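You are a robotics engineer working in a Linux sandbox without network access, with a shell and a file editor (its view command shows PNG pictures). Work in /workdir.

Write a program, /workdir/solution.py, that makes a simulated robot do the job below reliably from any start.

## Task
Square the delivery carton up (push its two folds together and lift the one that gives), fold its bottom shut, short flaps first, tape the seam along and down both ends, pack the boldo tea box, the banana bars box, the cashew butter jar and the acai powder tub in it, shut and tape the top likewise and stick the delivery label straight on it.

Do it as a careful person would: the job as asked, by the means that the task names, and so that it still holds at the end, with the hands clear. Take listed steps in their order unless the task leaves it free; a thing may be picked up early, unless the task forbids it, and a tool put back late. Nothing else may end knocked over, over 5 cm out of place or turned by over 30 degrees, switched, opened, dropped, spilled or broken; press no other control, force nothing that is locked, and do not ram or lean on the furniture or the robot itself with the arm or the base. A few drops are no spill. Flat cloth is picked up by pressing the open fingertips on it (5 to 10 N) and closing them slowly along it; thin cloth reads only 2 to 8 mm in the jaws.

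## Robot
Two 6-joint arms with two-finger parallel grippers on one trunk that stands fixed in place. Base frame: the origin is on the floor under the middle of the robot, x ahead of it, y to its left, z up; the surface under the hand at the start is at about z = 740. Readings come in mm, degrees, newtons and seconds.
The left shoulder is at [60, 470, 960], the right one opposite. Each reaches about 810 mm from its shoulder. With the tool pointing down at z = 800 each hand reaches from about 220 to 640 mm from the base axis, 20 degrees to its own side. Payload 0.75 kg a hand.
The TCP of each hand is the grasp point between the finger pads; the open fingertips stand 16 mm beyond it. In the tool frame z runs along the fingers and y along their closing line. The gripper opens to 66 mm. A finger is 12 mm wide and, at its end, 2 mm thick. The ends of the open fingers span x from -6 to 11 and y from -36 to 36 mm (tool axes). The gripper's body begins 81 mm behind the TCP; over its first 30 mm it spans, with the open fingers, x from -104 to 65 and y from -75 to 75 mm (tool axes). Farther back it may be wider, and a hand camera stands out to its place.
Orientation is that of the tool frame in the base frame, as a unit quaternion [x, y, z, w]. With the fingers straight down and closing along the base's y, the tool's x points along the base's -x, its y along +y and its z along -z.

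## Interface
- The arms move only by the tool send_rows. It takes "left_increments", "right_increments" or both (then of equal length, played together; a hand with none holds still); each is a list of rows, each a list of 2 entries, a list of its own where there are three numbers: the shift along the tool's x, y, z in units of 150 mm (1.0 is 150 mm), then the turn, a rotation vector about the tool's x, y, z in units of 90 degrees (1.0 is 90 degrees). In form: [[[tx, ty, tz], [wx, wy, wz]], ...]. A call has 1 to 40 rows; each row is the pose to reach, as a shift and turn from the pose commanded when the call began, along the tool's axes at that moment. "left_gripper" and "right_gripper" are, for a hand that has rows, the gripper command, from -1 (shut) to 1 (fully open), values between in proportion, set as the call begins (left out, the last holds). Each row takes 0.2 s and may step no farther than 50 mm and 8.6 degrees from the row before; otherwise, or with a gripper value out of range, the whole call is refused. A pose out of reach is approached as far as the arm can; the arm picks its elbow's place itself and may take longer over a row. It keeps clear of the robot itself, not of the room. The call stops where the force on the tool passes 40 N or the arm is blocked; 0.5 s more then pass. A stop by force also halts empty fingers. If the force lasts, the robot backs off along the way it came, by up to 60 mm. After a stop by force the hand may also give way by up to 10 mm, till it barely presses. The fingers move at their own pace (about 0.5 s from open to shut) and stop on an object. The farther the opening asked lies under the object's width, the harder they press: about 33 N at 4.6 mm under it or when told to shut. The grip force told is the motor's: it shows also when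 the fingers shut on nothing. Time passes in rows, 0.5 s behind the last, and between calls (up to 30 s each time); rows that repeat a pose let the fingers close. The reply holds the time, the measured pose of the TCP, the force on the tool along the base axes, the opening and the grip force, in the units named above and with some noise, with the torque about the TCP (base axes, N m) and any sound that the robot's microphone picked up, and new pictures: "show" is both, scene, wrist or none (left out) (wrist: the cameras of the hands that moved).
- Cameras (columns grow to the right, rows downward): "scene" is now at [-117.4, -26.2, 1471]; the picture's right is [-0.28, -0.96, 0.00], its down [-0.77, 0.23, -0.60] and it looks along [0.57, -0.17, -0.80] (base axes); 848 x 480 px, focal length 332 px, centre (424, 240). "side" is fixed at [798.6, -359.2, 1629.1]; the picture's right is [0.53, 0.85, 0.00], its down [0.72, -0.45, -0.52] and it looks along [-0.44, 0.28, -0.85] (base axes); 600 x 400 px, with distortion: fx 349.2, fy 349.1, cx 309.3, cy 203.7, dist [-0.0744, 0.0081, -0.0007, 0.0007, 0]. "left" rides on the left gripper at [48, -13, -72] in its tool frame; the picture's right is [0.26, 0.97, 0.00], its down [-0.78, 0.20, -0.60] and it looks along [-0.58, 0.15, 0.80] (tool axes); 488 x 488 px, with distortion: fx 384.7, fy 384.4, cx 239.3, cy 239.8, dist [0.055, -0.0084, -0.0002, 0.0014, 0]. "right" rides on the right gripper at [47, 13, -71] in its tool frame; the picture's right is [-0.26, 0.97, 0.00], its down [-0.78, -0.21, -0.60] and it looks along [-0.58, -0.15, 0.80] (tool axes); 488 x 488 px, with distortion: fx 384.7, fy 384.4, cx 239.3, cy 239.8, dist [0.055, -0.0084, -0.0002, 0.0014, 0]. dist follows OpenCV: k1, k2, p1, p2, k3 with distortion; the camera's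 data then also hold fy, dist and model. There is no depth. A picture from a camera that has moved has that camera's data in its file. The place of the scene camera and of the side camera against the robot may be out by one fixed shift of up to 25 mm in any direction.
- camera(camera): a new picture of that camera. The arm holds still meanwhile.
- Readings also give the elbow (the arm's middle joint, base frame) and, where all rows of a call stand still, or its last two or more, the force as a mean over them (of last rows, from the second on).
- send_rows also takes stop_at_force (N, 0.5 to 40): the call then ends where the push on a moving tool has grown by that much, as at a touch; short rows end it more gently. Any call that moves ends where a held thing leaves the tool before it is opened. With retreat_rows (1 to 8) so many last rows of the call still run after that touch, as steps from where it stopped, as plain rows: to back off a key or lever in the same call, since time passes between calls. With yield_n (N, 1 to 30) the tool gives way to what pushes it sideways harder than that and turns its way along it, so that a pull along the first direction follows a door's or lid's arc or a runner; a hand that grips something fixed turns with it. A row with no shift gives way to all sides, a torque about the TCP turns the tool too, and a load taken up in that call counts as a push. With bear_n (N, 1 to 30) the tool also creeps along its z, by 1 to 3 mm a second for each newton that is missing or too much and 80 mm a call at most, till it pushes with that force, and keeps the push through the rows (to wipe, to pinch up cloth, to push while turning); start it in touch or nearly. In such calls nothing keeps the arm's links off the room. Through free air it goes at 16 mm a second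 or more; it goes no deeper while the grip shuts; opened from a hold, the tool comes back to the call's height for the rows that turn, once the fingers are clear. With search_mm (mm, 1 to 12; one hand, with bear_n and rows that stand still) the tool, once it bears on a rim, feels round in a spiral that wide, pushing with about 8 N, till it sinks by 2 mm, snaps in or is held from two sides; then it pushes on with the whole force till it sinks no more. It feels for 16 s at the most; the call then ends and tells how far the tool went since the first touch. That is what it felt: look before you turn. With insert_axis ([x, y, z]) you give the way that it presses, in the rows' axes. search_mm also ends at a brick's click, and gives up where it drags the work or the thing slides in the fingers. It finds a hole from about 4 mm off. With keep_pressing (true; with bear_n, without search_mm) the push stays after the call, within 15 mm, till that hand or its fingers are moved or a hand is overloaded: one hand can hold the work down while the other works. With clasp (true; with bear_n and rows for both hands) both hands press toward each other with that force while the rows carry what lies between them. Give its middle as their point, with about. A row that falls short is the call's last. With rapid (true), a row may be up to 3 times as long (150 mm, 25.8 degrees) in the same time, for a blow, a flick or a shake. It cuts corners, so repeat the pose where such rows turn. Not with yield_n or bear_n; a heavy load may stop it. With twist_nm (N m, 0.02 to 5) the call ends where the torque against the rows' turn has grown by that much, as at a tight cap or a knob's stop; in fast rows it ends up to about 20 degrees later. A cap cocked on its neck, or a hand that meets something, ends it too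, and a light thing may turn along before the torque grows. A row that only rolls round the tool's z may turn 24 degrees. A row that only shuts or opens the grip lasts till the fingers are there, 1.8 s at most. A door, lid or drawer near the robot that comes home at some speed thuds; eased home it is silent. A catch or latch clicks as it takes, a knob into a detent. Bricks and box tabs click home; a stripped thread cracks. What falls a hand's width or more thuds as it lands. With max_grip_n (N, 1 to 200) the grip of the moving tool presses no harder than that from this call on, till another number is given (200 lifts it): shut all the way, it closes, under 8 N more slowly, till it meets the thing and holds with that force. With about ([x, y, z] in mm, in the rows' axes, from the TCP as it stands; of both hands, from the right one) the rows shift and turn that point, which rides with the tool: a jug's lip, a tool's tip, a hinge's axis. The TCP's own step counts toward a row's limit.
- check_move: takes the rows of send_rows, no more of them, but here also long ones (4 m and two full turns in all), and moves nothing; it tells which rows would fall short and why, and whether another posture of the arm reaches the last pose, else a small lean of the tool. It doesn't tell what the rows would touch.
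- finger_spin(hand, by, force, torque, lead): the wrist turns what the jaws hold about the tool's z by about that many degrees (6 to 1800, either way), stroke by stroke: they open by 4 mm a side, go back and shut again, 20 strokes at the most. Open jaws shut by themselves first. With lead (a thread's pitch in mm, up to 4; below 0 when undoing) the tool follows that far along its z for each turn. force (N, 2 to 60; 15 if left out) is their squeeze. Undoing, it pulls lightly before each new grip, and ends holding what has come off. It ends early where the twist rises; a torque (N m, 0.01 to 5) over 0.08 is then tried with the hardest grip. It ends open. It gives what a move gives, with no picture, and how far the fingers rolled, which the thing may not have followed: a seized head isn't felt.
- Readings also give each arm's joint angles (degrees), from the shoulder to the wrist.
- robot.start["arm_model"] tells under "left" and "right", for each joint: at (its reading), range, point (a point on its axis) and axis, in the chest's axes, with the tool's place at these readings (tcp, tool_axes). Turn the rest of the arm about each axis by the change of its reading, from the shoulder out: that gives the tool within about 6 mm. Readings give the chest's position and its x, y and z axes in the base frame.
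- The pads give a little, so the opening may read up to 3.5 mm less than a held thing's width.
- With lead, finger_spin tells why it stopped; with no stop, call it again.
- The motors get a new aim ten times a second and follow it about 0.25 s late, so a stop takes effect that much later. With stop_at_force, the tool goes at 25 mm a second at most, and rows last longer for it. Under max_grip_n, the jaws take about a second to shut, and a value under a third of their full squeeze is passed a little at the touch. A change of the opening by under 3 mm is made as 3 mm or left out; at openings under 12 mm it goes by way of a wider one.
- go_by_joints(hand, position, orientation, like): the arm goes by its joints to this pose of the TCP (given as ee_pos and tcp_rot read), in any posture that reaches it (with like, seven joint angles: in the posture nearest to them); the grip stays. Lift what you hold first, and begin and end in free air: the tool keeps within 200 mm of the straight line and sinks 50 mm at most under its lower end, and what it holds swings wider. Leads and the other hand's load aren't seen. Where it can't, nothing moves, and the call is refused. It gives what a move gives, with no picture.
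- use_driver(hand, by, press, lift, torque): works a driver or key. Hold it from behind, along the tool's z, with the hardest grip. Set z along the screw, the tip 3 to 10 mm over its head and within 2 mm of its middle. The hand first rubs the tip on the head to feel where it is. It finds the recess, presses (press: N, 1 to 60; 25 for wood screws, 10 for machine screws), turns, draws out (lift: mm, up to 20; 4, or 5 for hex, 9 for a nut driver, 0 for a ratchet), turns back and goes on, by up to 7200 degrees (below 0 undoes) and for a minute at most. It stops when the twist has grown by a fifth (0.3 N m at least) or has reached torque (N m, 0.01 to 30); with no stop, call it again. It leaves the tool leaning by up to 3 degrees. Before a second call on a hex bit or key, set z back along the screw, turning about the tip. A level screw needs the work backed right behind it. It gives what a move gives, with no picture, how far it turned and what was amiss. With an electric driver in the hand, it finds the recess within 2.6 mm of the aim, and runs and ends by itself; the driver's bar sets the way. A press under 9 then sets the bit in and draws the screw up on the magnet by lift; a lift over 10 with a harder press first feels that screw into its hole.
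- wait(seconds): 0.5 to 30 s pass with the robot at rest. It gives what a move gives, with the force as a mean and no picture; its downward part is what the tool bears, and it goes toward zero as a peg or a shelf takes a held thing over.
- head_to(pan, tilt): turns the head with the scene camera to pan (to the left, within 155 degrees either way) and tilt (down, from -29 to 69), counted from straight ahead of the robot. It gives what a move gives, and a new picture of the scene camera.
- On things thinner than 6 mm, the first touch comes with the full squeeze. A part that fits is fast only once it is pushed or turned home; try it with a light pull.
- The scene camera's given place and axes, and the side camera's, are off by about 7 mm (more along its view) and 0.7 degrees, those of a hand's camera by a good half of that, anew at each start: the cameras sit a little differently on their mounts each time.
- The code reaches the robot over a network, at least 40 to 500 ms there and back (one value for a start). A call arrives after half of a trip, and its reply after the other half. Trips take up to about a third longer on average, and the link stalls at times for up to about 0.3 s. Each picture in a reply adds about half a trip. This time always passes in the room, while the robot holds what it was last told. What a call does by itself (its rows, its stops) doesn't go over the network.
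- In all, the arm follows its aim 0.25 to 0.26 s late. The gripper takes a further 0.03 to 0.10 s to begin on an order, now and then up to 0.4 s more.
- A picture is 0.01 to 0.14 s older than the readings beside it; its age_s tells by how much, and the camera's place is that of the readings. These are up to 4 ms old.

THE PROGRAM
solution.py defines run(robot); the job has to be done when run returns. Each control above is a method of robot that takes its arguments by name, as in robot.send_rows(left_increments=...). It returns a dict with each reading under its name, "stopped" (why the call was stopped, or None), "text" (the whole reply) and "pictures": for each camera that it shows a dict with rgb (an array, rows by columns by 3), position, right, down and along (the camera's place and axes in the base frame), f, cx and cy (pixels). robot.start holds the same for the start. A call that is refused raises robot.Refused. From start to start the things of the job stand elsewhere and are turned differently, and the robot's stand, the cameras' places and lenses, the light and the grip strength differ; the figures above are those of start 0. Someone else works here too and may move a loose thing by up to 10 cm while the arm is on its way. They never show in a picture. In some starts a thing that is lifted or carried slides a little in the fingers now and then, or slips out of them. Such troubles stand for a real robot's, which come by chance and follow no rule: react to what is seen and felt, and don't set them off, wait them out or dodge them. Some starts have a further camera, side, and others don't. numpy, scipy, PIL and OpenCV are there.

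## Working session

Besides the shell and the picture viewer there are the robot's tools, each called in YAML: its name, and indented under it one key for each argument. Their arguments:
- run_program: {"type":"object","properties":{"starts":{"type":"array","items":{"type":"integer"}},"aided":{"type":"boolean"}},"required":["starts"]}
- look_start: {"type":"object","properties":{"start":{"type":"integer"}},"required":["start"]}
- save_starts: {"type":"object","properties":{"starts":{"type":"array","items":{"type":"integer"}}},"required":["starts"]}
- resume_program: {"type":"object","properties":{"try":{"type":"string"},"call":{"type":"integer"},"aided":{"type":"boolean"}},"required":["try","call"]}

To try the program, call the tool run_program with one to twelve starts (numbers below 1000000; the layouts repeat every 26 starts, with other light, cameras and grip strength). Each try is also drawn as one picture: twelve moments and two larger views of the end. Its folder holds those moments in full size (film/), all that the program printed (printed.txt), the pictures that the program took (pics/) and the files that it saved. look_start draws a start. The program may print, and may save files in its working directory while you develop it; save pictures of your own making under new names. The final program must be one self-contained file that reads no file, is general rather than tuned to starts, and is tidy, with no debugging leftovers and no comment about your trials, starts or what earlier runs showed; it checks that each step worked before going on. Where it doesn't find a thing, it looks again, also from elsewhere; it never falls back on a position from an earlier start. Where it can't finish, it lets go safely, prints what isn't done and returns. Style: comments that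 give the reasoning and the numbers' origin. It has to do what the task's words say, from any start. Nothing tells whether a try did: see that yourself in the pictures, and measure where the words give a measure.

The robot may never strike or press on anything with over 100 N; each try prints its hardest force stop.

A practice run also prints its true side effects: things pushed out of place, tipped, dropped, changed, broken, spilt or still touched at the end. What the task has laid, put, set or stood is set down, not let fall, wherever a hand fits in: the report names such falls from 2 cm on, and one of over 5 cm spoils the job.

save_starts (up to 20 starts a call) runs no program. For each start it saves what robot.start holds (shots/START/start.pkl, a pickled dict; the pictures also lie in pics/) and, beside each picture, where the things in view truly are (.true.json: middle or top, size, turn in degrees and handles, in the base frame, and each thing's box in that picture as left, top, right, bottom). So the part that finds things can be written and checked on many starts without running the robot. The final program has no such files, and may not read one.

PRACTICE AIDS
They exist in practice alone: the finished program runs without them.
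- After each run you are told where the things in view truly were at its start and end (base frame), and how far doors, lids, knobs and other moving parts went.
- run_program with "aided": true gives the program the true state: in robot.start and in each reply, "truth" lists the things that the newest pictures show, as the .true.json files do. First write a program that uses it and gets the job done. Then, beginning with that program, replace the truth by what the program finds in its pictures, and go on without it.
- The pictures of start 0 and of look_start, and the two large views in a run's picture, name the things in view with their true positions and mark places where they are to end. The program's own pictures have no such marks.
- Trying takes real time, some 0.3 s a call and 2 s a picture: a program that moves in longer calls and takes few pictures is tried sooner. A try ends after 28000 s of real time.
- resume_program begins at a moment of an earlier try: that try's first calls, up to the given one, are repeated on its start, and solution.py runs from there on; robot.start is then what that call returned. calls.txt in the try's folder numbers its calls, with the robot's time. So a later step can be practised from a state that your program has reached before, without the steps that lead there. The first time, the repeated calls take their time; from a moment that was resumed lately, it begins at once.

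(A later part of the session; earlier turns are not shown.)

```bash
cd /workdir && cat src/60_job.py
```

```text
# ------------------------------------------------------------------- the job
# Where the carton stands (y, and the seam's yaw), from the arms' lengths: for
# folding and taping both hands reach it there, for packing the right one reaches
# down into it. It stands as near as x = 430, or as the table's edge allows.
FOLDING, PACKING, TURNED = (-135, -27), (-280, -27), (-220, 35)
NEAREST = 430.0
GENTLE = 24.0  # N of grip that hold the goods and leave a light box whole


class Job(Bench):
    def __init__(self, robot):
        super().__init__(robot)
        self.carton = Thing("carton", lying_carton, (-145, -35), (0,))
        self.gun = Thing("tape gun", gun_shape)
        self.feeder = Thing("label feeder", feeder_shape)
        self.leaflet = Thing("leaflet", leaflet_shape, (-45, 45))
        self.berths = {Good("boldo tea box", (100, 50, 60), "green"): Berth(20, 20, 13, 8, 16, -46, 16),
                       Good("banana bars box", (100, 45, 42), "yellow"): Berth(16, 20, 9, 12, 12, 36, 16),
                       Good("cashew butter jar", (54, 54, 66), "brown", 25): Berth(17, 0, 22, 0, 0, -4, -37),
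                       Good("acai powder tub", (52, 52, 75), "purple", 24.4): Berth(22, 0, 22, 0, 0, -4, 37)}
        self.loose_goods = list(self.berths)

    # -- getting ready
    def survey(self):
        """Calibrate, and find everything."""
        views = self.calibrate()
        self.find_table(views[0])
        things = [self.carton, self.leaflet, self.gun, self.feeder, *self.loose_goods]
        for thing in things:
            thing.state = vec(0, 0, TABLE + GUN_HALF * (thing is self.gun), 0, *[FLAT] * len(thing.loose))
            if self.search(thing, views[0]):
                self.things.append(thing)
        self.find(*things)
        self.refit(self.carton, views, rise=8)
        self.refit(self.carton, views, rise=8)
        self.top = self.carton.state[2]
        for thing in things[1:]:
            thing.state[2] += self.top - TABLE
            self.refit(thing, views, rise=2)

    def station(self, y, yaw, z=None):
        """A state for the standing carton, with a corner at most 10 mm over the table's edge."""
        corners = np.array([rot_z(yaw) @ vec(-END, side * SIDE, 0) for side in (-1, 1)])
        x = next((x for x in np.arange(NEAREST, 520, 5) if self.inside_table(corners + (x, y, 0)).min() > -10), 520)
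        return vec(x, y, self.carton.state[2] if z is None else z, yaw)

    # -- moving goods about
    def shift(self, good, hand, spots, suits):
        """Set a good down at the first of some spots that is free and suits; tells whether there is one."""
        opening, depth = good.opening, min(28, good.size[2] - 18)
        others = self.obstacles((good, "table"))
        spots = np.c_[spots, np.full(len(spots), good.state[2])]
        spots = spots[(self.inside_table(spots) > 45) & (gaps_to(spots + 8 * Z, others) > good.size[1] / 2 + 28)]

        def put_ways(grasp):
            held_at = atan2(grasp[1][1, 2], grasp[1][0, 2])
            for spot, yaw in itertools.product(spots, (0, -25, 25)):
                state = np.r_[spot, bearing(hand, spot) + yaw - held_at]
                spheres = filling(good.at(state))
                if self.inside_table(spheres).min() > 27 and gap_between(spheres, others) > 25 and suits(state):
                    yield put_legs(compose((spot, rot_z(state[3])), grasp), depth + 25)

        for lean in (45, 30, 58, 15):
            try:
                pick = self.choose(hand, pick_ways(good, hand, lean, depth), good, opening, (good,))
                ways = itertools.islice(put_ways(pick.legs["down"].poses[0]), 60)
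                put = self.choose(hand, ways, None, opening, (good,), least=8)
            except Trouble:
                continue
            self.take(pick, good.size[1] - 2, GENTLE, 0.1)
            self.set_down(put)
            self.find(good)
            return True
        return False

    def bring(self, good, hand, to, can_take):
        """One hand sets a good down where the other can take it."""
        spots = cells_round((420, 0), (200, 160), 20)
        return self.shift(good, hand, spots[np.argsort(np.linalg.norm(spots - SHOULDER[to][:2], axis=1))],
                          lambda state: good.allows(state, can_take))

    def make_room(self, *swept, but=None):
        """Set the goods aside that stand within some spheres."""
        spheres = np.vstack(swept)
        spheres = spheres[spheres[:, 2] - spheres[:, 3] < self.top + 110]

        def aside(good, hand):
            side = np.sign(SHOULDER[hand][1])
            spots = cells_round((420, 280 if hand == "left" else -800), (200, 260), 20)
            spots = spots[gaps_to(np.c_[spots, np.full(len(spots), self.top + 30)], self.gun.parts) > 110]
            return self.shift(good, hand, spots[np.argsort(np.linalg.norm(spots - (420, 480 * side), axis=1))],
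                              lambda state: gap_between(spheres, good.at(state)) > 30
                              and (hand == "left" or good.allows(state, lambda: self.packing_pick(good, 10))))

        def across(good, hand):
            return self.bring(good, hand, "left", lambda: self.choose(
                "left", pick_ways(good, "left", 45, 24), good, WIDE, (good,), least=8))
        for _ in range(8):
            goods = [good for good in self.loose_goods
                     if good is not but and len(spheres) and gap_between(spheres, good.parts) < 14]
            if not goods:
                return
            self.park(*HANDS)
            goods.sort(key=lambda good: -good.state[1])
            if not any(move(good, hand) for move, hand in ((aside, "left"), (aside, "right"), (across, "right")) for good in goods):
                break
        raise Trouble("the goods leave no room to work")

    def plan(self, hand, ways, thing=None, opening=None, skip=(), **limits):
        """Choose a way, if need be one from which goods have to be set aside first."""
        ways = list(ways)
        try:
            return self.choose(hand, ways, thing, opening, skip, **limits)
        except Trouble:
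            return self.choose(hand, ways, thing, opening, (*skip, *self.loose_goods), **limits)

    # -- squaring up
    def squaring_ways(self, least=3):
        """Both hands' ways to open the carton where it lies, and the room that this and standing it up take."""
        carton, skip = self.carton, (self.carton, "table", *HANDS)
        if abs(carton.state[3] + 90) > 19:
            raise Trouble("the carton lies askew")
        left = self.plan("left", flat_left_ways(), carton, 0, skip, least=least)
        right = self.plan("right", flat_right_ways(), carton, 50, skip, least=least)
        _, _, swept = self.tip_up_way(np.r_[carton.state[:4], 90], least)
        return left, right, np.vstack([self.swept(left), self.swept(right), swept])

    def drag(self):
        """Pull the flat carton toward a place where both hands reach its folds."""
        carton, start = self.carton, self.carton.state
        fixed = self.obstacles((carton, "table", *self.loose_goods))
        room = min(10, gap_between(filling(carton.parts), fixed) - 3)
        for y, yaw, ahead in options((-160, -135, -190, -110, -215, -85), (-90, -83, -97, -76, -104), (0, -20, 20, -35)):
            x = max(NEAREST + 10, NEAREST + 105 - self.inside_table(vec(NEAREST, y - 40))) + ahead
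            goal = vec(x, y, start[2], yaw, FLAT)
            there = gap_between(filling(carton.at(goal)), fixed) > 10 and carton.allows(goal, lambda: self.squaring_ways(9))
            if not there:
                continue
            pulls = {x: pulled(start, goal, x) for x in range(-75, 230, 15)}
            for x in sorted(pulls, key=lambda x: abs(pulls[x][-1][3] - goal[3])):
                swept = np.vstack([filling(carton.at(state)) for state in pulls[x][1:]])
                way = possible(self.plan, "right", pull_ways(pulls[x], x), None, 0, (carton, "table"))
                if way and gap_between(swept, fixed) > room:
                    self.make_room(swept, self.swept(way), there[2])
                    self.travel(way)
                    self.confirm(carton)
                    self.do("slide away", way)
                    carton.state = pulls[x][-1]
                    self.park("right")
                    return self.follow(carton, 60)
        raise Trouble("there is no place to square the carton up")

    def confirm(self, thing):
        """Make sure that no one has moved a thing since it was last seen."""
        before = thing.state.copy()
        if not self.refit(thing, self.look("scene")) or norm(thing.state[:2] - before[:2]) > 6:
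            raise Trouble(f"the {thing.name} has been moved")

    def touch_down(self, way, height):
        """How much higher than thought the table is under a hand whose fingertips' middle then stands so high."""
        self.do("touch", way)
        p, R = self.pose(way.hand)
        return (p + TIP * R[:, 2])[2] - way.frame[0][2] - height * abs(R[2, 1])

    def span(self):
        """How far apart the left fingertips and the lower right one are."""
        (a, A), (b, B) = map(self.pose, HANDS)
        return norm(a + TIP * A[:, 2] - (b + TIP * B[:, 2] - 26 * np.sign(B[2, 1]) * B[:, 1]))

    def square(self):
        """Push the folds together and lift the right one; then take the walls past square so that they stay."""
        carton = self.carton
        for _ in range(5):
            if not possible(self.squaring_ways):
                self.drag()
        left, right, swept = self.squaring_ways()
        self.make_room(swept)
        self.reach(left, right)
        self.do("touch", left)
        high = self.touch_down(right, 27)
        for again in (0.5, 2, -0.5):
            right.offset = (high + again) * Z
            self.do("level", right)
            self.settle("right", within=0.7)
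            self.do("meet squeeze", left, right)
            before = self.span()
            if any(self.do(push, left, right) or self.span() < before - 3  # at 24 degrees the folds are 8 mm nearer
                   for push in ("start", "harder", "hardest")):
                break
            self.do("meet", left, right)
        else:
            raise Trouble("the flat carton does not open")
        self.do("rise stand", left, right)
        self.do("hold", right)
        self.do("away", left)
        carton.state[4], carton.loose = 85, (6,)
        self.park("left")
        self.follow(carton, 16)
        right.offset = (high - 1) * Z
        self.do("past", right)
        self.call("wait", seconds=10)  # the creases set in about that time
        self.do("back ease away", right)
        carton.state[4] = 87
        self.follow(carton, 16)
        if abs(carton.state[4] - 90) > 14:
            raise Trouble("the carton does not stay square")

    def tip_up_way(self, state, least=0):
        goal = self.station(*FOLDING, self.top + FLAP + HIGH)
        path = tip_up_path(state, goal)
        way = self.plan("right", tip_up_ways(path, state[4]), None, 40, (self.carton, "left"), least=least)
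        return goal, way, np.vstack([self.swept(way), *(filling(placed(carton_parts((0,) * 4, 0, 90), pose)) for pose in path)])

    def stand_up(self):
        """Stand the carton bottom up where it is to be folded."""
        carton = self.carton
        goal, way, swept = self.tip_up_way(carton.state)
        self.make_room(swept)
        self.travel(way)
        self.confirm(carton)
        self.do("pinch", way)
        self.pinch()
        self.do("carry down", way)
        self.grip(right=40)
        self.do("away", way)
        carton.shape, carton.yaws, carton.loose = standing_carton, (-100, 80), (5, 5, 5, 5, 0)
        carton.state = np.r_[goal, np.zeros(5)]
        self.follow(carton, 32)

    def pinch(self):
        self.grip(rows=4, right=0)
        if not 1 < self.opening("right") < 9:
            raise Trouble("the fingers missed the flap")

    def steer(self, y, yaw, depth=40):
        """Slide the open carton to a station."""
        carton, goal = self.carton, self.station(y, yaw)
        for _ in range(3):
            off = goal - carton.state[:4]
            if norm(off[:2]) < 18 and abs(off[3]) < 6:
                return
            states = np.linspace(carton.state, np.r_[goal, carton.state[4:]], 5)
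            way = self.plan("right", steer_ways([(state[:3], rot_z(state[3])) for state in states], depth), None, 36, (carton,))
            self.make_room(self.swept(way), *(filling(carton.at(state)) for state in states))
            self.travel(way)
            self.confirm(carton)
            self.do("pinch", way)
            self.pinch()
            self.do("slide", way)
            self.grip(right=36)
            self.do("away", way)
            carton.state = states[-1]
            self.follow(carton, 40)

    # -- shutting an end
    def see_flaps(self, *expected):
        self.carton.state[4:8] = expected
        self.follow(self.carton, 20)

    def shut(self):
        """Fold the upper end's flaps in, the short ones first. They spring half open again, but stay in order."""
        carton = self.carton
        self.steer(*FOLDING, 40 if self.loose_goods else 64)
        left = self.plan("left", fold_left_ways(), carton, WIDE, (carton, "right"))
        far = self.plan("right", fold_far_ways(), carton, 0, (FAR, "left"))
        self.make_room(self.swept(left), self.swept(far))
        self.reach(left, far)
        self.do("near", left, far)
        self.settle(*HANDS)
        self.do("tip lean flat", left, far)
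        self.do("away", far)
        self.see_flaps(50, 0, 90, 0)
        brace = self.choose("right", brace_ways(), carton, WIDE, (carton,))
        self.travel(brace)
        self.do("hold", brace)
        self.do("roll roll_on cross crease", left)
        self.call("wait", seconds=4)
        self.do("brace", left)
        self.do("away", brace)
        self.see_flaps(85, 42, 90, 0)
        right = self.choose("right", fold_right_ways(), carton, 52, (carton, "left"))
        self.travel(right)
        self.do("tip_right lean_right flat_right", left, right)
        self.do("away", left)
        self.call("wait", seconds=2)
        self.do("away", right)
        self.see_flaps(85, 47, 85, 47)

    # -- taping
    def take_gun(self):
        self.take(self.choose("right", gun_pick_ways(), self.gun, 45, (self.gun, "table")), 20, 200, GUN_KG)
        self.held["right"] = self.gun, inverse(GUN_GRASP)

    def tape(self):
        """Hold the long flaps down and run one strip from the far wall over the seam down the near wall."""
        carton = self.carton
        hold = self.plan("left", hold_shut_ways(), carton, WIDE, (carton, "right"))
        self.park("right")
        self.reach(hold)
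        self.do("near press", hold)
        if self.miss("left")[2] > 8:
            raise Trouble("the flaps do not shut")
        self.see_flaps(90, 90, 90, 90)
        self.find(self.gun)
        self.take_gun()
        self.travel(self.choose("right", [tape_legs(inverse(GUN_GRASP))], carton, None, (carton, "left"), least=-10))
        gun = Way("right", tape_legs(self.check_grip("right", vec(3, 1, 3, 1, 4, 1))), carton)
        self.do("behind", gun)
        self.settle("right")
        self.heard = []
        self.do("stick climb mount begin", gun)
        self.do("away", hold)  # from here on the roller keeps the flaps down
        self.park("left")
        self.do("run dip", gun)
        down = self.choose("left", hold_down_ways(), carton, WIDE, (carton,))
        self.travel(down)
        self.do("press", down)
        self.do("dismount lean descend", gun)
        for cut in range(5):
            if "snap" not in self.heard:
                self.do(f"cut{cut}", gun)
        self.do("away", gun)
        self.do("away", down)
        self.park("left")
        self.put_back("right", 45)
        self.follow(carton)

    # -- packing
    def turn_over(self):
        """Clasp the carton between both hands and turn it onto its bottom."""
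        carton = self.carton
        skip = (carton, *HANDS)
        for y, yaw, sense in options((0, -40, 40, -80, 80), (0, 15, -15, 30), (1, -1)):
            goal = self.station(TURNED[0] + y, TURNED[1] + yaw, self.top + BOARD + HIGH)
            path = turn_over_path(carton, goal, sense)
            swept = np.vstack([filling(placed(carton_parts((90,) * 4, 0, 90), pose)) for _, pose in path])
            try:
                if gap_between(swept, self.obstacles((carton, "table", *self.loose_goods))) > 10:
                    ways = [self.plan(hand, clasp_ways(path, hand), None, WIDE, skip) for hand in HANDS]
                    break
            except Trouble:
                pass
        else:
            raise Trouble("the hands have no room to turn the carton over")
        self.make_room(swept, *map(self.swept, ways))
        self.travel(*ways)
        self.confirm(carton)
        self.settle(*HANDS)
        self.do("meet", *ways)
        left, right = (way.poses("turn") for way in ways)
        for first, last, pace in ((0, 1, 8), (1, 2, 8), (2, 4, 25), (4, 6, 25), (6, 9, 25), (9, 10, 25), (10, 11, 6)):
            clasp = 14 * unit(right[last - 1][0] - left[last - 1][0])
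            self.move(dict(left=left[first:last], right=right[first:last]), pace, push=dict(left=clasp, right=-clasp))
        self.do("away", *ways)
        carton.state = np.r_[goal, 0, 0, 0, 0, 90]
        self.park(*HANDS)
        self.follow(carton, 40)

    def packing_pick(self, good, least=4):
        berth = self.berths[good]
        return self.choose("right", pick_ways(good, "right", berth.lean, berth.depth, berth.ahead, (-90,)),
                           good, good.opening, (good, "left"), least=least)

    def pack(self, good):
        """The right hand lowers a good into the carton; the left one first brings it within its reach."""
        carton, berth = self.carton, self.berths[good]
        self.steer(*PACKING)

        def fetch():
            return self.bring(good, "left", "right", lambda: self.packing_pick(good, 10))
        if not possible(self.packing_pick, good):
            self.park("right")
            if not fetch():
                way = self.plan("left", pick_ways(good, "left", 45, 24), good, good.opening, (good,))
                self.make_room(self.swept(way), but=good)
                fetch()
        self.take(self.packing_pick(good), good.size[1] - 2, GENTLE, 0.1)
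        end = compose(berth_pose(good, berth), tip_at(vec(berth.ahead, 0, good.size[2] - berth.depth), leaning(X, berth.lean, -90)))
        legs = dict(over=leg(shifted(end, 198 * Z)), near=leg(shifted(end, 80 * Z), pace=25), down=leg(end, pace=12),
                    up=leg(shifted(end, 50 * Z), pace=15), away=leg(shifted(end, 170 * Z), pace=35))
        way = self.choose("right", [legs], carton, None, (carton,))
        self.reach(way)
        self.do("near", way)
        self.settle("right")
        self.do("down", way)
        self.let_go("right", good.size[1] + 10)
        self.things.remove(good)
        self.loose_goods.remove(good)
        self.do("up away", way)
        self.follow(carton)

    # -- the label
    def label(self):
        """The left hand lays the label on; the right one holds it while the left peels its fingers off, and rubs it."""
        carton = self.carton
        pick = self.choose("left", label_pick_ways(), self.feeder, 24, (self.feeder,))
        self.reach(pick)
        self.do("down", pick)
        self.grip(left=0)
        self.do("up", pick)
        pinch = pick.legs["down"].poses[0]
        hanging = [block(LABEL_AT - 28 * Z, (100, 76, 56))]
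        self.held["left"] = Thing("label", lambda: hanging), inverse(pinch)
        lay = self.choose("left", [label_lay_legs(pinch[1], 0)], carton, None, (carton,))
        self.reach(lay)
        self.do("lay", lay)
        del self.held["left"]
        rub = self.choose("right", label_rub_ways(), carton, 46, (carton, "left"))
        self.travel(rub)
        self.do("press", rub)
        self.grip(left=14)
        self.do("peel away", lay)
        self.park("left")
        self.do("rub away", rub)
        self.park("right")

    def recover(self):
        """Get the hands free and clear, and see afresh where everything is."""
        self.withdraw()
        for hand, (thing, _) in list(self.held.items()):
            self.put_back(hand, 45 if thing is self.gun else WIDE)
        self.find(*self.things)

    def stages(self):
        packing = [(f"pack the {good.name}", lambda good=good: self.pack(good)) for good in self.berths]
        return [("find the things", self.survey), ("square the carton up", self.square), ("stand it bottom up", self.stand_up),
                ("shut the bottom", self.shut), ("tape the bottom", self.tape), ("turn the carton over", self.turn_over),
                *packing, ("shut the top", self.shut), ("tape the top", self.tape), ("stick the label on", self.label)]


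def run(robot):
    job = Job(robot)
    stages, troubles = job.stages(), []
    while stages and len(troubles) < 3:
        try:
            if troubles:
                job.recover()
            stages[0][1]()
            stages, troubles = stages[1:], []
        except Trouble as why:
            troubles.append(why)
    if stages:
        possible(job.recover)
        print(f"Gave up, as {troubles[-1]}. Not done: " + "; ".join(name for name, _ in stages) + ".")
```

```bash
cd /workdir && cat dev/dbg.py dev/tr.py dev/pv.py dev/stubs.py dev/ed.py dry.py sh.py
```

```text
# ================= development only
import os,pickle,signal,sys,threading,time,base64,zlib,traceback,io
np.set_printoptions(precision=1, suppress=True, linewidth=170)
DRY=globals().get('DRY',False); T0=time.time(); CALLS=[0]; RIG=[]; TRUTH={}; FRESH={}
def watchdog(seconds):
    def bite():
        threading.Event().wait(seconds); log('WATCHDOG'); os._exit(3)
    threading.Thread(target=bite,daemon=True).start(); signal.alarm(int(seconds)+30)
def log(*a):
    with open('log.txt','a') as f: _print(*a,file=f)
_print=print
def print(*a): log('PRINT',*a)
def dump(*a):
    if not DRY:
        with open('trace.pkl','ab') as f: pickle.dump((CALLS[0],)+a,f)
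def I(v): return str(np.round(v).astype(int).tolist()).replace(' ','')
def tsum():
    T={n.replace('delivery carton','C').strip():t for n,t in FRESH.items()}; s=''
    if 'C' in T: s+='C%s y%d t%d '%(I(T['C']['centre']),T['C']['yaw'],T['C']['tilt'])
    for w in('left','right'):
        if 'C %s wall'%w in T: s+='W%d '%(T['C %s wall'%w]['now']); break
    for e in('bottom','top'):
        a=[(str(int(T['C %s %s flap'%(w,e)]['now'])) if 'C %s %s flap'%(w,e) in T else '?') for w in('left','right','front','back')]
        if set(a)-{'?','0'}: s+=e[0].upper()+':'+','.join(a)+' '
    return s
def patch(cls):
    def deco(f):
        old=getattr(cls,f.__name__); setattr(cls,f.__name__,lambda self,*a,**k:f(old,self,*a,**k))
    return deco
class Dev:
  @patch(Rig)
  def call(old,self,name,**a):
    try: r=old(self,name,**a)
    except self.robot.Refused as e: log('  ! refused',name,str(e)[:300]); raise
    CALLS[0]+=1
    odd=[l for l in r['text'].split('\n') if l and not l.startswith(('left_','right_','time_s','chest','head pan','taken','left joints allow','right joints allow'))]
    if odd or r['stopped']: log('  !',CALLS[0],name,odd,r['stopped'])
    if r.get('truth'):
        FRESH.clear(); FRESH.update({t['name']:t for t in r['truth']}); TRUTH.update(FRESH); dump('truth',dict(FRESH))
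    if 'time_s' in r: dump('read',r['time_s'],{h:dict(q=self.arms[h].q,pose=self.pose(h),F=r[h+'_ft_force'],M=r[h+'_moment'],o=self.opening(h)) for h in HANDS})
    return r
  @patch(Bench)
  def shoot(old,self,camera):
    v=old(self,camera); v.id=CALLS[0]; dump('view',camera,v.joints,v.openings); return v
  @patch(Bench)
  def calibrate(old,self):
    r=old(self); dump('cal',self.errors,self.whites); log('  zeros',[a.zero for a in self.arms.values()]); return r
  @patch(Bench)
  def refit(old,self,thing,views,*a,**k):
    dump('refit',thing.name,[v.id for v in views],freeze(self)); s=thing.state.copy(); ok=old(self,thing,views,*a,**k)
    dump('fitted',thing.name,thing.state.copy(),ok)
    if not DRY: log('    see',thing.name,[v.id for v in views][:3],'%.2f'%match(views,thing.parts,self.screens(thing),mark_step(thing))[0],I(thing.state),'d'+I(thing.state-s) if ok else 'NO')
    return ok
  @patch(Bench)
  def check_grip(old,self,hand,*a,**k):
    g=self.held[hand][1]; dump('grip',hand,freeze(self)); r=old(self,hand,*a,**k); d=compose(inverse(g),self.held[hand][1]); log('    grip',d[0],turn_of(d[1])); return r
  @patch(Room)
  def do(old,self,names,*ways):
    for n in names.split():
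        old(self,n,*ways); FRESH.clear()
        if SNAP and not DRY and n not in('over','near'): self.shoot('scene')
        if not DRY: log('  #%d t%.0f %s'%(CALLS[0],self.now['time_s'],n),*['%s m%s F%s o%.0f'%(w.hand[0].upper(),I(w.frame[1].T@self.miss(w.hand)),I(w.frame[1].T@self.now[w.hand+'_ft_force']),self.opening(w.hand)) for w in ways],tsum())
  @patch(Room)
  def choose(old,self,hand,ways,thing=None,opening=None,skip=(),**k):
    seen=[]; t=time.time()
    def spy():
        for w in ways: seen.append(w); yield w
    try: w=old(self,hand,spy(),thing,opening,skip,**k)
    except Trouble:
        LAST[:]=self,hand,seen,thing,thing and thing.state.copy(),opening,skip; raise
    log('    chose',hand[0].upper(),list(w.legs)[1:3],[i for i,v in enumerate(seen) if v is w.legs],'gap %.0f'%self.judge(w,self.gauge(hand,opening,skip))[0],I(w.start)); return w
LAST=[]
def why():
    self,hand,ways,thing,state,opening,skip=LAST; g=self.gauge(hand,opening,skip)
    if thing: thing.state=state
    W=[w for legs in ways for b in(1,-1) for w in [Way(hand,legs,thing,opening,b)] if all(posture(hand,p,b) is not None for p in w.poses())]
    J=[self.judge(w,g)[0] for w in W]; log('  WHY',hand,ways and list(ways[0]),len(W),'reachable of',len(ways),np.round(sorted(J)[-6:]))
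    if J and max(J)>-1e9:
        w=W[int(np.argmax(J))]; S=self.swept(w); log('    [',*[n+I([g(posture(hand,p,w.bend)) for p in w.poses(n)]) for n in w.legs])
        log('   ',{n:round(v) for n,v in [(t.name,gap_between(S,t.parts)) for t in self.things if t not in skip]+[('table',gap_between(S,self.obstacles()[:1])),('stand',gap_between(S,STAND))]+[(h,gap_of_spheres(S,self.body(h)(self.arms[h].q))) for h in HANDS if h!=hand] if v<12})
    elif ways:
        w=Way(hand,ways[0],thing)
        for b in(1,-1): log('   ',[(n,round(norm(p[0]-p[1][:,2]*HAND-SHOULDER[hand]))) if posture(hand,p,b) is None else I(posture(hand,p,b)[3:]) for n in w.legs for p in w.poses(n)])
def freeze(job):
    things={t.name:t for t in [job.table,job.carton,job.gun,job.feeder,job.leaflet,*job.berths]}
    class P(pickle.Pickler):
        def persistent_id(s,o):
            if isinstance(o,Thing): return 'T'+o.name
            if callable(o) and globals().get(getattr(o,'__name__',None)) is o and getattr(o,'__module__',None)==__name__: return 'G'+o.__name__
    f=io.BytesIO()
    P(f).dump(({k:v for k,v in vars(job).items() if k not in('robot','now','berths','dice')},{n:{k:v for k,v in vars(t).items() if getattr(v,'__name__','')!='<lambda>'} for n,t in things.items()},{k:v for k,v in job.now.items() if k.startswith(HANDS)}))
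    return f.getvalue()
def thaw(job,b,now=False):
    things={t.name:t for t in [job.table,job.carton,job.gun,job.feeder,job.leaflet,*job.berths]}
    class U(pickle.Unpickler):
        def persistent_load(s,i): return things.get(i[1:],job.table) if i[0]=='T' else globals()[i[1:]]
    a,b,c=U(io.BytesIO(b)).load(); vars(job).update(a)
    for n,d in b.items(): vars(things[n]).update(d)
    if now: job.now=c
def trace_back():
    L=traceback.format_exc(chain=False).splitlines(); log('  EXC',L[-1][:300],'<',' < '.join(l.split(', in ')[-1]+':'+l.split('line ')[1].split(',')[0] for l in L[::-1] if l.startswith('  File') and 'lambda' not in l))
    if 'no room or reach' in L[-1] and LAST: why()
class Done(BaseException): pass
class Dev2:
  @patch(Job)
  def recover(old,job):
    if DRY: raise Done
    log('  RECOVER')
    try: old(job)
    except Exception: trace_back(); raise
  @patch(Job)
  def stages(old,job):
    RIG[:]=[job]; first=0
    if 'RESUME' in globals():
        first,CALLS[0],b=pickle.loads(zlib.decompress(base64.b64decode(RESUME))); thaw(job,b)
    def wrapped(k,name,stage):
        def go():
            if k>=UPTO: raise Done
            log('== %d %s #%d t%.0f real %.0f'%(k,name,CALLS[0],job.now['time_s'],time.time()-T0))
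            if not os.path.exists('ck%d.pkl'%k): pickle.dump((k,CALLS[0],freeze(job)),open('ck%d.pkl'%k,'wb'))
            try: stage()
            except Exception: trace_back(); raise
        return name,go
    return [wrapped(k,*s) for k,s in enumerate(old(job))][first:]
_run=run
def run(robot):
    watchdog(LIMIT)
    try: _run(robot)
    except Done: pass
    except Trouble: pass
    except Exception: trace_back()
    log('END #%d t%.0f real %.0f'%(CALLS[0],RIG[0].now['time_s'],time.time()-T0))
    open('end.pkl','wb').write(freeze(RIG[0]))
    if not DRY:
        for c in('scene','left','right'): RIG[0].shoot(c)
        robot.head_to(pan=150,tilt=0)
"""reading a try's trace"""
from pv import *
DRY=True; exec(open('/workdir/dev/dbg.py').read().split('def freeze')[1].split('def trace_back')[0].join(['import io\ndef freeze','']))
def I(v): return str(np.round(v).astype(int).tolist()).replace(' ','')
class Try:
    def __init__(s,name):
        if isinstance(name,int): name=sorted(glob.glob(f'/workdir/runs/*_start{name}'))[-1]
        s.d=d=name if '/' in name else '/workdir/runs/'+name; s.R=[]; f=open(d+'/trace.pkl','rb')
        while f.peek(1): s.R.append(pickle.load(f))
        s.cal=next((r[2:] for r in s.R if r[1]=='cal'),None)
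    def of(s,kind): return [(r[0],)+r[2:] for r in s.R if r[1]==kind]
    def job(s,call=1e9):
        """the job as at the last refit/grip up to a call"""
        class F: start=None
        j=Job(F); thaw(j,[r for r in s.R if r[1] in('refit','grip') and r[0]<=call][-1][-1],True); return j
    def view(s,id,j=None):
        _,cam,q,o=[r for r in s.of('view') if r[0]==id][0]; f=f'{s.d}/pics/{id:03d}_{cam}'; c=json.load(open(f+'.json')); c['rgb']=cv2.imread(f+'.png')[:,:,::-1].copy()
        v=View(cam,c,q,o); v.id=id; return (j or s.job()).develop(v)
    def truth(s,call=1e9):
        T={}
        for c,t in s.of('truth'):
            if c<=call: T.update(t)
        return T
    def read(s,call): return [r for r in s.of('read') if r[0]<=call][-1][2]
def show(ims,n=4):
    cv2.imwrite('/workdir/v/a.png',grid(ims,min(n,len(ims))))
if os.path.exists('/workdir/v/a.png'): os.remove('/workdir/v/a.png')
import glob,pickle,time,sys,json,os
for f in sorted(glob.glob('/workdir/src/*.py')): exec(compile(open(f).read(),f,'exec'))
np.set_printoptions(precision=1,suppress=True,linewidth=170)
from vis import grid
def tour(d):
    E=pickle.load(open(d+'/err.pkl','rb')); V=[]; T={}
    for n,c,q,t in pickle.load(open(d+'/tour.pkl','rb')):
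        c['rgb']=cv2.imdecode(c['rgb'],1); V.append(View(n,c,q).correct(E)); T.update({k['name']:k for k in t})
    return V,T
def crop(v,P,size=300,marks=(),pad=12):
    uv=v.project(np.array(P)); c=(uv.min(0)+uv.max(0))/2; k=size/(np.ptp(uv,axis=0).max()+pad*2); M=np.array([[k,0,size/2-k*c[0]],[0,k,size/2-k*c[1]]])
    a=cv2.warpAffine(np.ascontiguousarray(v.rgb[:,:,::-1]),M,(size,size),flags=cv2.INTER_CUBIC)
    for p in uv: cv2.circle(a,tuple(np.int32((M@[*p,1])*16)),14,(255,0,255),-1,cv2.LINE_AA,4)
    return a
def overlay(v,partsets,k=1,box=None,others=()):
    a=cv2.resize(np.ascontiguousarray(v.rgb[:,:,::-1]),None,fx=k,fy=k,interpolation=cv2.INTER_CUBIC); allp=[]
    for parts,c in zip(partsets,[(255,0,255),(0,200,0),(255,128,0),(0,0,255)]*9):
        P=seen_marks(v,parts,list(others),max(3,max(max(p.half) for p in parts)/25))[2]
        if len(P): allp.append(v.project(P))
        for p in v.project(P): cv2.circle(a,tuple(np.int32(((p+.5)*k-.5)*16)),10,c,-1,cv2.LINE_AA,4)
    if box:
        P=np.vstack(allp) if allp else np.array([[0,0],v.rgb.shape[1::-1]]); c=(P.min(0)+P.max(0))/2*k; s=box/(np.ptp(P,axis=0).max()*k*1.25+20)
        a=cv2.warpAffine(a,np.array([[s,0,box/2-s*c[0]],[0,s,box/2-s*c[1]]]),(box,box),flags=cv2.INTER_AREA)
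    return a
class V: id=0
def calibrate(self):
    for h in HANDS: self.arms[h].q=self.joints(h); self.arms[h].sent=self.read_pose(h)
    self.park(*HANDS); return [V]
def search(self,thing,view,cells=None,yaws=None):
    if not thing.state[:2].any(): thing.state=L[thing.name].copy()
    return True
def find_table(self,v): self.table.state=L['table']
Bench.calibrate=calibrate; Bench.search=search; Bench.find_table=find_table
Bench.look=lambda self,*c:[V]*len(c); Bench.refit=lambda *a,**k:True; Bench.scan=lambda *a,**k:None
Bench.check_grip=lambda self,hand,*a:self.held[hand][1]
n=[0]
def span(self): n[0]-=10; return n[0]
Job.span=span; Job.touch_down=lambda self,way,h:self.do('touch',way) or 0
_sd=Bench.set_down
def set_down(self,way): t=self.held[way.hand][0]; s=t.state; _sd(self,way); t is self.gun or log('SHIFT',way.hand,t.name,I(s),I(t.state))
Bench.set_down=set_down
def sub(f,*pairs):
    s=open(f).read()
    for a,b in zip(pairs[::2],pairs[1::2]):
        assert s.count(a)==1,(f,a,s.count(a)); s=s.replace(a,b)
    open(f,'w').write(s)
def cut(f,a,b,new):
    """replace from the first a up to (not including) the next b; b None = to the end"""
    s=open(f).read(); i=s.index(a); j=len(s) if b is None else s.index(b,i+1)
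    open(f,'w').write(s[:i]+new+s[j:])
#!/usr/bin/env python3
"""dry.py start..: runs solution.py on an ideal fake robot with perception stubbed; logs in /tmp/dry/N/log.txt"""
import os; os.environ['OMP_NUM_THREADS']=os.environ['OPENBLAS_NUM_THREADS']='1'
import sys,pickle,json,glob,shutil,numpy as np
def one(s):
    G={'__name__':'sol','DRY':True}; exec(compile(open('/workdir/solution.py').read(),'/workdir/solution.py','exec'),G)
    d=f'/tmp/dry/{s}'; shutil.rmtree(d,True); os.makedirs(d); os.chdir(d); L=pickle.load(open(f'/workdir/data/layout{s}.pkl','rb'))
    class Fake:
        class Refused(Exception): pass
        def __init__(self): self.start=pickle.load(open(f'/workdir/shots/{s}/start.pkl','rb')); self.t=0; self.o={h:66 for h in G['HANDS']}
        def __getattr__(self,name):
            def f(**a):
                r=dict(self.start,truth=[],text='',stopped=None); rig=G['RIG'][0]
                self.t+=.8+.2*len(a.get('left_increments') or a.get('right_increments') or [])+a.get('seconds',0)
                for h in G['HANDS']:
                    q=rig.arms[h].q-rig.arms[h].zero; p,R=G['forward'](h,q)
                    if h+'_gripper' in a:
                        w=[getattr(t,'size',[0,20 if t is rig.gun else 3.5])[1] for t in rig.things if G['gaps_to'](p[None],t.parts)[0]<4]
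                        self.o[h]=max([33*(a[h+'_gripper']+1)]+w)
                    r[h+'_opening']=self.o[h]; r[h+'_ee_pos']=p; r[h+'_tcp_rot']=G['Rotation'].from_matrix(R).as_quat(); r[h+'_joint angles']=np.insert(q,2,0)
                r['time_s']=self.t; return r
            return f
    exec(open('/workdir/dev/stubs.py').read(),dict(G,G=G,L=L))
    G['run'](Fake()); T=open('log.txt').read().split('\n'); k=[i for i,l in enumerate(T) if l.startswith('==')][-1]
    return f'{s}: {T[k]} shifts {sum("SHIFT" in l for l in T)} | '+'\n'.join(l for l in T[k:] if l.startswith(('  EXC','  WHY','    {','    [','END','PRINT')))
if __name__=='__main__':
    from multiprocessing import Pool
    S=list(map(int,sys.argv[1:])) or range(26)
    seen=set()
    for r in (Pool(2,maxtasksperchild=1).imap(one,S) if len(S)>1 else map(one,S)):
        L=r.split('\n'); key=L[0].split('|')[1]
        print(r if key not in seen or 'EXC' not in key else L[0].split('|')[0]+'(same) '+key[-60:],flush=True); seen.add(key)
#!/usr/bin/env python3
"""sh.py pattern [cols] [scale] [crop x0,y0,x1,y1] : montage of the last run's pictures -> v/a.png"""
import sys,glob,os,cv2,numpy as np
sys.path.insert(0,'/workdir/dev'); from vis import grid
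run=os.environ.get('RUN') or sorted(glob.glob('/workdir/runs/*'),key=lambda d:int(os.path.basename(d).split('_')[0]))[-1]
fs=[]
for p in sys.argv[1].split(','): fs+=sorted(glob.glob(f'{run}/pics/{p}.png'))
n=int(sys.argv[2]) if len(sys.argv)>2 else 4; k=float(sys.argv[3]) if len(sys.argv)>3 else 1
ims=[]
for f in fs:
    a=cv2.imread(f)
    if len(sys.argv)>4 and ('scene' in f or 'side' in f): x0,y0,x1,y1=map(int,sys.argv[4].split(',')); a=a[y0:y1,x0:x1]
    if 'left' in f or 'right' in f: a=a[::-1,::-1]
    a=cv2.resize(a,None,fx=k,fy=k,interpolation=cv2.INTER_CUBIC if k>1 else cv2.INTER_AREA)
    cv2.putText(a,os.path.basename(f)[:-4],(4,14),0,.5,(255,0,255),1); ims.append(a)
cv2.imwrite('/workdir/v/a.png',grid(ims,min(n,len(ims)))); print(run,len(ims))
```

```bash
cd /workdir && for s in 0 5 2; do ./lg $s '== 3' 42; done
```

```text
--- /workdir/runs/075_start0
== 3 shut the bottom #160 t294 real 619
    see carton [165, 166, 167] 0.46 [431,-125,916,-26,-2,1,-4,-2,0] d[2,0,0,0,-2,0,-1,0,0]
  #168 t308 over L m[1,-1,-2] F[-5,6,0] o66 R m[-2,0,-1] F[-8,-10,-2] o0 
  #171 t311 near L m[0,1,1] F[-7,7,0] o66 R m[1,-1,3] F[10,13,1] o0 
  #175 t314 tip L m[-3,-4,2] F[-11,7,2] o66 R m[8,-7,1] F[10,7,-1] o0 C[479,-76,866] y152 t90 W81 B:27,15,-1,-1 
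  #177 t316 lean L m[-3,-6,5] F[-10,5,8] o66 R m[10,-6,3] F[0,-10,5] o0 C[479,-77,866] y152 t90 W83 B:58,44,-5,-2 
  #179 t318 flat L m[0,1,-1] F[1,-2,8] o66 R m[3,-5,-4] F[-4,-11,2] o0 C[478,-72,866] y151 t90 W87 B:91,92,-1,-1 
  #181 t319 away R m[1,0,2] F[8,12,2] o0 C[478,-71,866] y151 t90 W87 B:45,93,-1,-1 T:?,0,2,? 
    see carton [182] 0.47 [436,-135,916,-28,48,0,95,-1,0] d[4,-9,0,-2,-2,0,5,-1,0]
  #185 t326 hold R m[0,-2,-3] F[-6,-12,2] o65 C[479,-69,866] y152 t90 W87 B:93,94,-1,-1 
  #187 t328 roll L m[1,11,-10] F[-11,11,4] o66 C[483,-74,867] y151 t90 W87 B:93,103,10,-1 T:0,?,?,1 
  #189 t330 roll_on L m[7,20,-11] F[-10,14,2] o66 C[481,-83,866] y152 t90 W87 B:92,99,30,-1 T:0,?,?,3 
  #191 t333 cross L m[9,14,3] F[-5,11,7] o66 C[479,-83,866] y154 t90 W87 B:92,79,28,-1 T:0,?,?,2 
  #193 t334 crease L m[20,30,22] F[-13,16,24] o66 C[478,-84,866] y154 t90 W87 B:92,80,30,-1 T:0,?,?,3 
  #196 t342 brace L m[0,-1,8] F[1,-3,5] o66 C[467,-77,866] y157 t90 W87 B:93,86,31,-1 
  #198 t345 away R m[1,-2,-3] F[1,1,-5] o66 C[468,-77,866] y157 t90 W87 B:88,87,31,-1 
    see carton [199] 0.54 [428,-142,916,-21,86,40,90,1,0] d[-7,-7,0,6,1,-2,0,1,0]
  #202 t351 tip_right L m[-1,1,-2] F[0,3,6] o66 R m[1,-1,0] F[-4,-10,2] o52 C[473,-63,866] y157 t86 W87 B:88,108,31,7 T:?,0,4,0 
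  #204 t352 lean_right L m[2,7,-5] F[-2,5,6] o66 R m[1,-4,-5] F[1,-5,5] o52 C[476,-59,865] y157 t84 W87 B:88,111,31,2 T:?,0,6,0 
  #206 t354 flat_right L m[5,10,-3] F[1,2,1] o66 R m[0,-4,-6] F[-1,-4,12] o53 C[480,-56,866] y155 t90 W87 B:88,102,31,1 T:?,0,5,-1 
  #208 t356 away L m[-1,0,-1] F[7,-8,-4] o66 C[415,7,866] y-180 t90 W91 B:82,86,29,1 
  #211 t360 away R m[-2,2,-3] F[6,6,-2] o52 C[415,7,866] y-180 t90 W91 B:82,86,29,1 T:?,0,1,0 
    see carton [212] -0.02 [428,-142,916,-21,85,47,85,47,0] NO
  EXC Trouble: the carton is not where it should be < follow:1541 < see_flaps:1905 < shut:1934 < go:2214
  RECOVER
    see carton [214] -0.00 [428,-142,916,-21,85,47,85,47,0] NO
    see leaflet [214] 0.49 [635,-261,736,5] d[1,0,0,0]
    see tape gun [214] 0.74 [432,-614,767,14] d[0,0,0,0]
    see label feeder [214] 0.55 [555,100,738,4] d[-1,0,0,0]
    see boldo tea box [214] 0.68 [255,187,737,67] d[-1,-1,0,0]
    see cashew butter jar [214] 0.61 [383,220,736,0] d[3,1,0,0]
    see banana bars box [214] 0.63 [430,348,738,7] d[0,0,0,0]
    see acai powder tub [214] 0.50 [547,352,737,38] d[0,0,0,0]
    see carton [214] 0.45 [410,-66,916,1,83,46,87,48,0] d[-18,76,0,23,-2,-1,2,1,0]
== 3 shut the bottom #214 t365 real 796
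    see carton [216] 0.46 [411,-66,916,1,81,45,88,48,0] d[1,0,0,-1,-2,-1,1,0,0]
  #218 t374 pinch R m[0,2,0] F[0,1,4] o36 C[415,7,866] y-180 t90 W91 B:82,86,29,1 
  #221 t378 slide R m[-1,0,0] F[11,10,0] o2 C[467,-72,867] y153 t89 W91 B:82,86,29,0 
  #224 t381 away R m[0,-2,-1] F[0,0,-5] o36 C[467,-73,866] y153 t90 W91 B:82,86,29,0 
    see carton [225] 0.53 [428,-138,916,-26,81,44,88,47,0] d[-2,-3,0,1,-2,-2,1,-1,0]
  EXC Trouble: the right hand has no room or reach for its next move < choose:609 < choose:2161 < plan:1762 < shut:1912 < go:2214
  WHY right ['over', 'near', 'tip', 'lean', 'flat', 'away'] 14 reachable of 9 [-5. -5. -5. -1. -1. -1.]
--- /workdir/runs/075_start5
== 3 shut the bottom #176 t309 real 660
    see carton [181, 182, 183] 0.44 [433,-126,914,-25,-1,0,-2,-2,0] d[1,0,0,0,-2,0,0,0,0]
  #184 t323 over L m[-1,1,-1] F[-6,7,-1] o66 R m[-1,-1,-1] F[-8,-10,-1] o0 
  #185 t324 near L m[1,2,-1] F[-7,7,1] o66 R m[0,0,0] F[11,13,2] o0 
  #189 t328 tip L m[-4,-4,2] F[-12,7,2] o66 R m[11,-6,4] F[14,11,1] o0 C[477,-81,866] y157 t90 W73 B:21,15,-3,-2 
  #191 t329 lean L m[-4,-7,3] F[-11,5,6] o66 R m[12,-8,2] F[-2,-10,2] o0 C[455,-91,866] y173 t90 W54 B:22,11,-12,-4 
  #193 t331 flat L m[-1,-11,15] F[-3,0,17] o66 R m[12,-9,-3] F[-3,-12,2] o0 C[455,-87,866] y176 t90 W43 B:17,14,-12,-9 
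  #195 t332 away R m[1,0,1] F[8,13,3] o0 C[455,-87,866] y176 t90 W42 B:9,14,-12,-9 
    see carton [196] 0.05 [433,-126,914,-25,50,0,90,0,0] NO
  EXC Trouble: the carton is not where it should be < follow:1541 < see_flaps:1905 < shut:1919 < go:2214
  RECOVER
    see leaflet [200] 0.58 [712,-234,735,5] d[-2,-1,0,0]
    see tape gun [200] 0.70 [437,-627,764,-6] d[0,0,0,0]
    see label feeder [200] 0.30 [615,140,737,13] NO
    see cashew butter jar [200] 0.59 [394,293,738,0] d[0,0,0,0]
    see acai powder tub [200] 0.53 [465,195,737,0] d[0,0,0,0]
    see boldo tea box [200] 0.58 [375,373,738,8] d[0,0,0,0]
    see banana bars box [200] 0.28 [556,349,736,-37] NO
    see carton [200] -0.01 [433,-126,914,-25,50,0,90,0,0] NO
    see label feeder [200] 0.30 [615,140,737,13] NO
    see banana bars box [200] 0.28 [556,349,736,-37] NO
    see carton [200] -0.01 [433,-126,914,-25,50,0,90,0,0] NO
    see label feeder [202] 0.15 [615,140,737,13] NO
    see banana bars box [202] 0.12 [556,349,736,-37] NO
    see carton [202] 0.00 [433,-126,914,-25,50,0,90,0,0] NO
    see label feeder [205] 0.07 [615,140,737,13] NO
    see banana bars box [205] 0.00 [556,349,736,-37] NO
    see carton [205] 0.32 [565,406,914,-66,50,0,90,0,0] d[131,532,0,-41,0,0,0,0,0]
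    see label feeder [208] 0.31 [615,140,737,13] NO
    see banana bars box [208] 0.00 [556,349,736,-37] NO
    see label feeder [211] 0.35 [238,-619,737,43] d[-377,-759,0,30]
    see banana bars box [211] 0.00 [556,349,736,-37] NO
  EXC Trouble: not to be found: banana bars box < find:1571 < recover:2069 < recover:2202
  RECOVER
    see leaflet [213] 0.56 [713,-234,735,5] d[1,0,0,0]
    see tape gun [213] 0.69 [437,-627,764,-6] d[0,0,0,0]
    see cashew butter jar [213] 0.58 [394,294,738,0] d[0,0,0,0]
    see acai powder tub [213] 0.53 [465,195,737,0] d[0,0,0,0]
    see boldo tea box [213] 0.58 [375,373,738,8] d[0,0,0,0]
    see carton [213] 0.05 [565,406,914,-66,50,0,90,0,0] NO
    see label feeder [213] -0.01 [238,-619,737,43] NO
    see banana bars box [213] 0.00 [556,349,736,-37] NO
--- /workdir/runs/075_start2
== 3 shut the bottom #140 t277 real 590
    see carton [145, 146, 147] 0.05 [432,-128,912,-26,1,0,-2,-1,0] NO
  EXC Trouble: the carton has been moved < reach:1578 < shut:1914 < go:2214
  RECOVER
    see carton [151] 0.05 [432,-128,912,-26,1,0,-2,-1,0] NO
    see leaflet [151] 0.46 [724,-71,733,6] d[0,2,0,-1]
    see tape gun [151] 0.69 [627,-448,763,17] d[1,-1,0,0]
    see label feeder [151] 0.51 [573,203,736,38] d[0,0,0,-1]
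    see boldo tea box [151] 0.64 [311,166,737,-28] d[0,1,0,0]
    see cashew butter jar [151] 0.62 [297,311,738,0] d[1,1,0,0]
    see acai powder tub [151] 0.57 [406,370,737,0] d[1,1,0,0]
    see banana bars box [151] 0.52 [434,473,736,155] d[1,0,0,1]
    see carton [151] 0.05 [432,-128,912,-26,1,0,-2,-1,0] NO
    see carton [153] -0.01 [432,-128,912,-26,1,0,-2,-1,0] NO
    see carton [156] 0.06 [432,-128,912,-26,1,0,-2,-1,0] NO
    see carton [159] -0.02 [432,-128,912,-26,1,0,-2,-1,0] NO
    see carton [162] 0.00 [432,-128,912,-26,1,0,-2,-1,0] NO
  EXC Trouble: not to be found: carton < find:1571 < recover:2069 < recover:2202
  RECOVER
    see leaflet [164] 0.47 [724,-71,733,6] d[0,0,0,0]
    see tape gun [164] 0.69 [627,-448,763,17] d[0,0,0,0]
    see label feeder [164] 0.52 [573,203,736,38] d[0,0,0,0]
    see boldo tea box [164] 0.63 [311,166,737,-28] d[0,0,0,0]
    see cashew butter jar [164] 0.63 [298,311,738,0] d[0,0,0,0]
    see acai powder tub [164] 0.57 [406,370,737,0] d[0,1,0,0]
    see banana bars box [164] 0.52 [435,473,736,155] d[0,0,0,0]
    see carton [164] 0.05 [432,-128,912,-26,1,0,-2,-1,0] NO
    see carton [164] 0.05 [432,-128,912,-26,1,0,-2,-1,0] NO
    see carton [166] -0.00 [432,-128,912,-26,1,0,-2,-1,0] NO
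    see carton [169] 0.06 [432,-128,912,-26,1,0,-2,-1,0] NO
    see carton [172] 0.31 [490,-130,912,-48,-1,0,-2,1,0] d[58,-1,0,-22,-2,0,0,3,0]
== 3 shut the bottom #173 t374 real 788
    see carton [175] 0.37 [492,-130,912,-47,-2,1,-4,-1,0] d[2,0,0,1,0,1,-1,-2,0]
  #177 t385 pinch R m[1,1,-1] F[0,1,4] o36 C[555,-78,866] y134 t90 W87 B:-1,0,0,-1 
  #180 t388 slide R m[0,0,-2] F[10,8,0] o2 C[479,-75,867] y153 t89 W86 B:-1,0,0,0 
  #183 t391 away R m[-1,0,0] F[2,1,-4] o36 C[479,-76,866] y153 t90 W86 B:-1,0,0,0 
    see carton [184] 0.51 [433,-142,912,-26,-3,0,-1,0,0] d[3,-7,0,1,-1,0,1,-2,0]
    see carton [186, 187, 188] 0.37 [434,-142,912,-26,-3,0,-1,1,0] d[1,-1,0,0,0,0,0,1,0]
  #189 t400 over L m[2,0,-5] F[2,-3,3] o66 R m[-2,2,0] F[-7,-10,-1] o0 
  #192 t403 near L m[0,2,-1] F[-7,7,1] o66 R m[-1,-1,2] F[10,12,1] o0 
  #195 t405 tip L m[-4,-1,3] F[-11,7,1] o66 R m[5,-2,3] F[12,11,2] o0 C[460,-106,866] y166 t90 W57 B:10,7,-3,-1 
  #197 t407 lean L m[-5,-7,9] F[-10,6,7] o66 R m[11,-5,0] F[0,-8,4] o0 C[457,-108,866] y170 t90 W46 B:17,10,-10,-5 T:0,?,-1,? 
```

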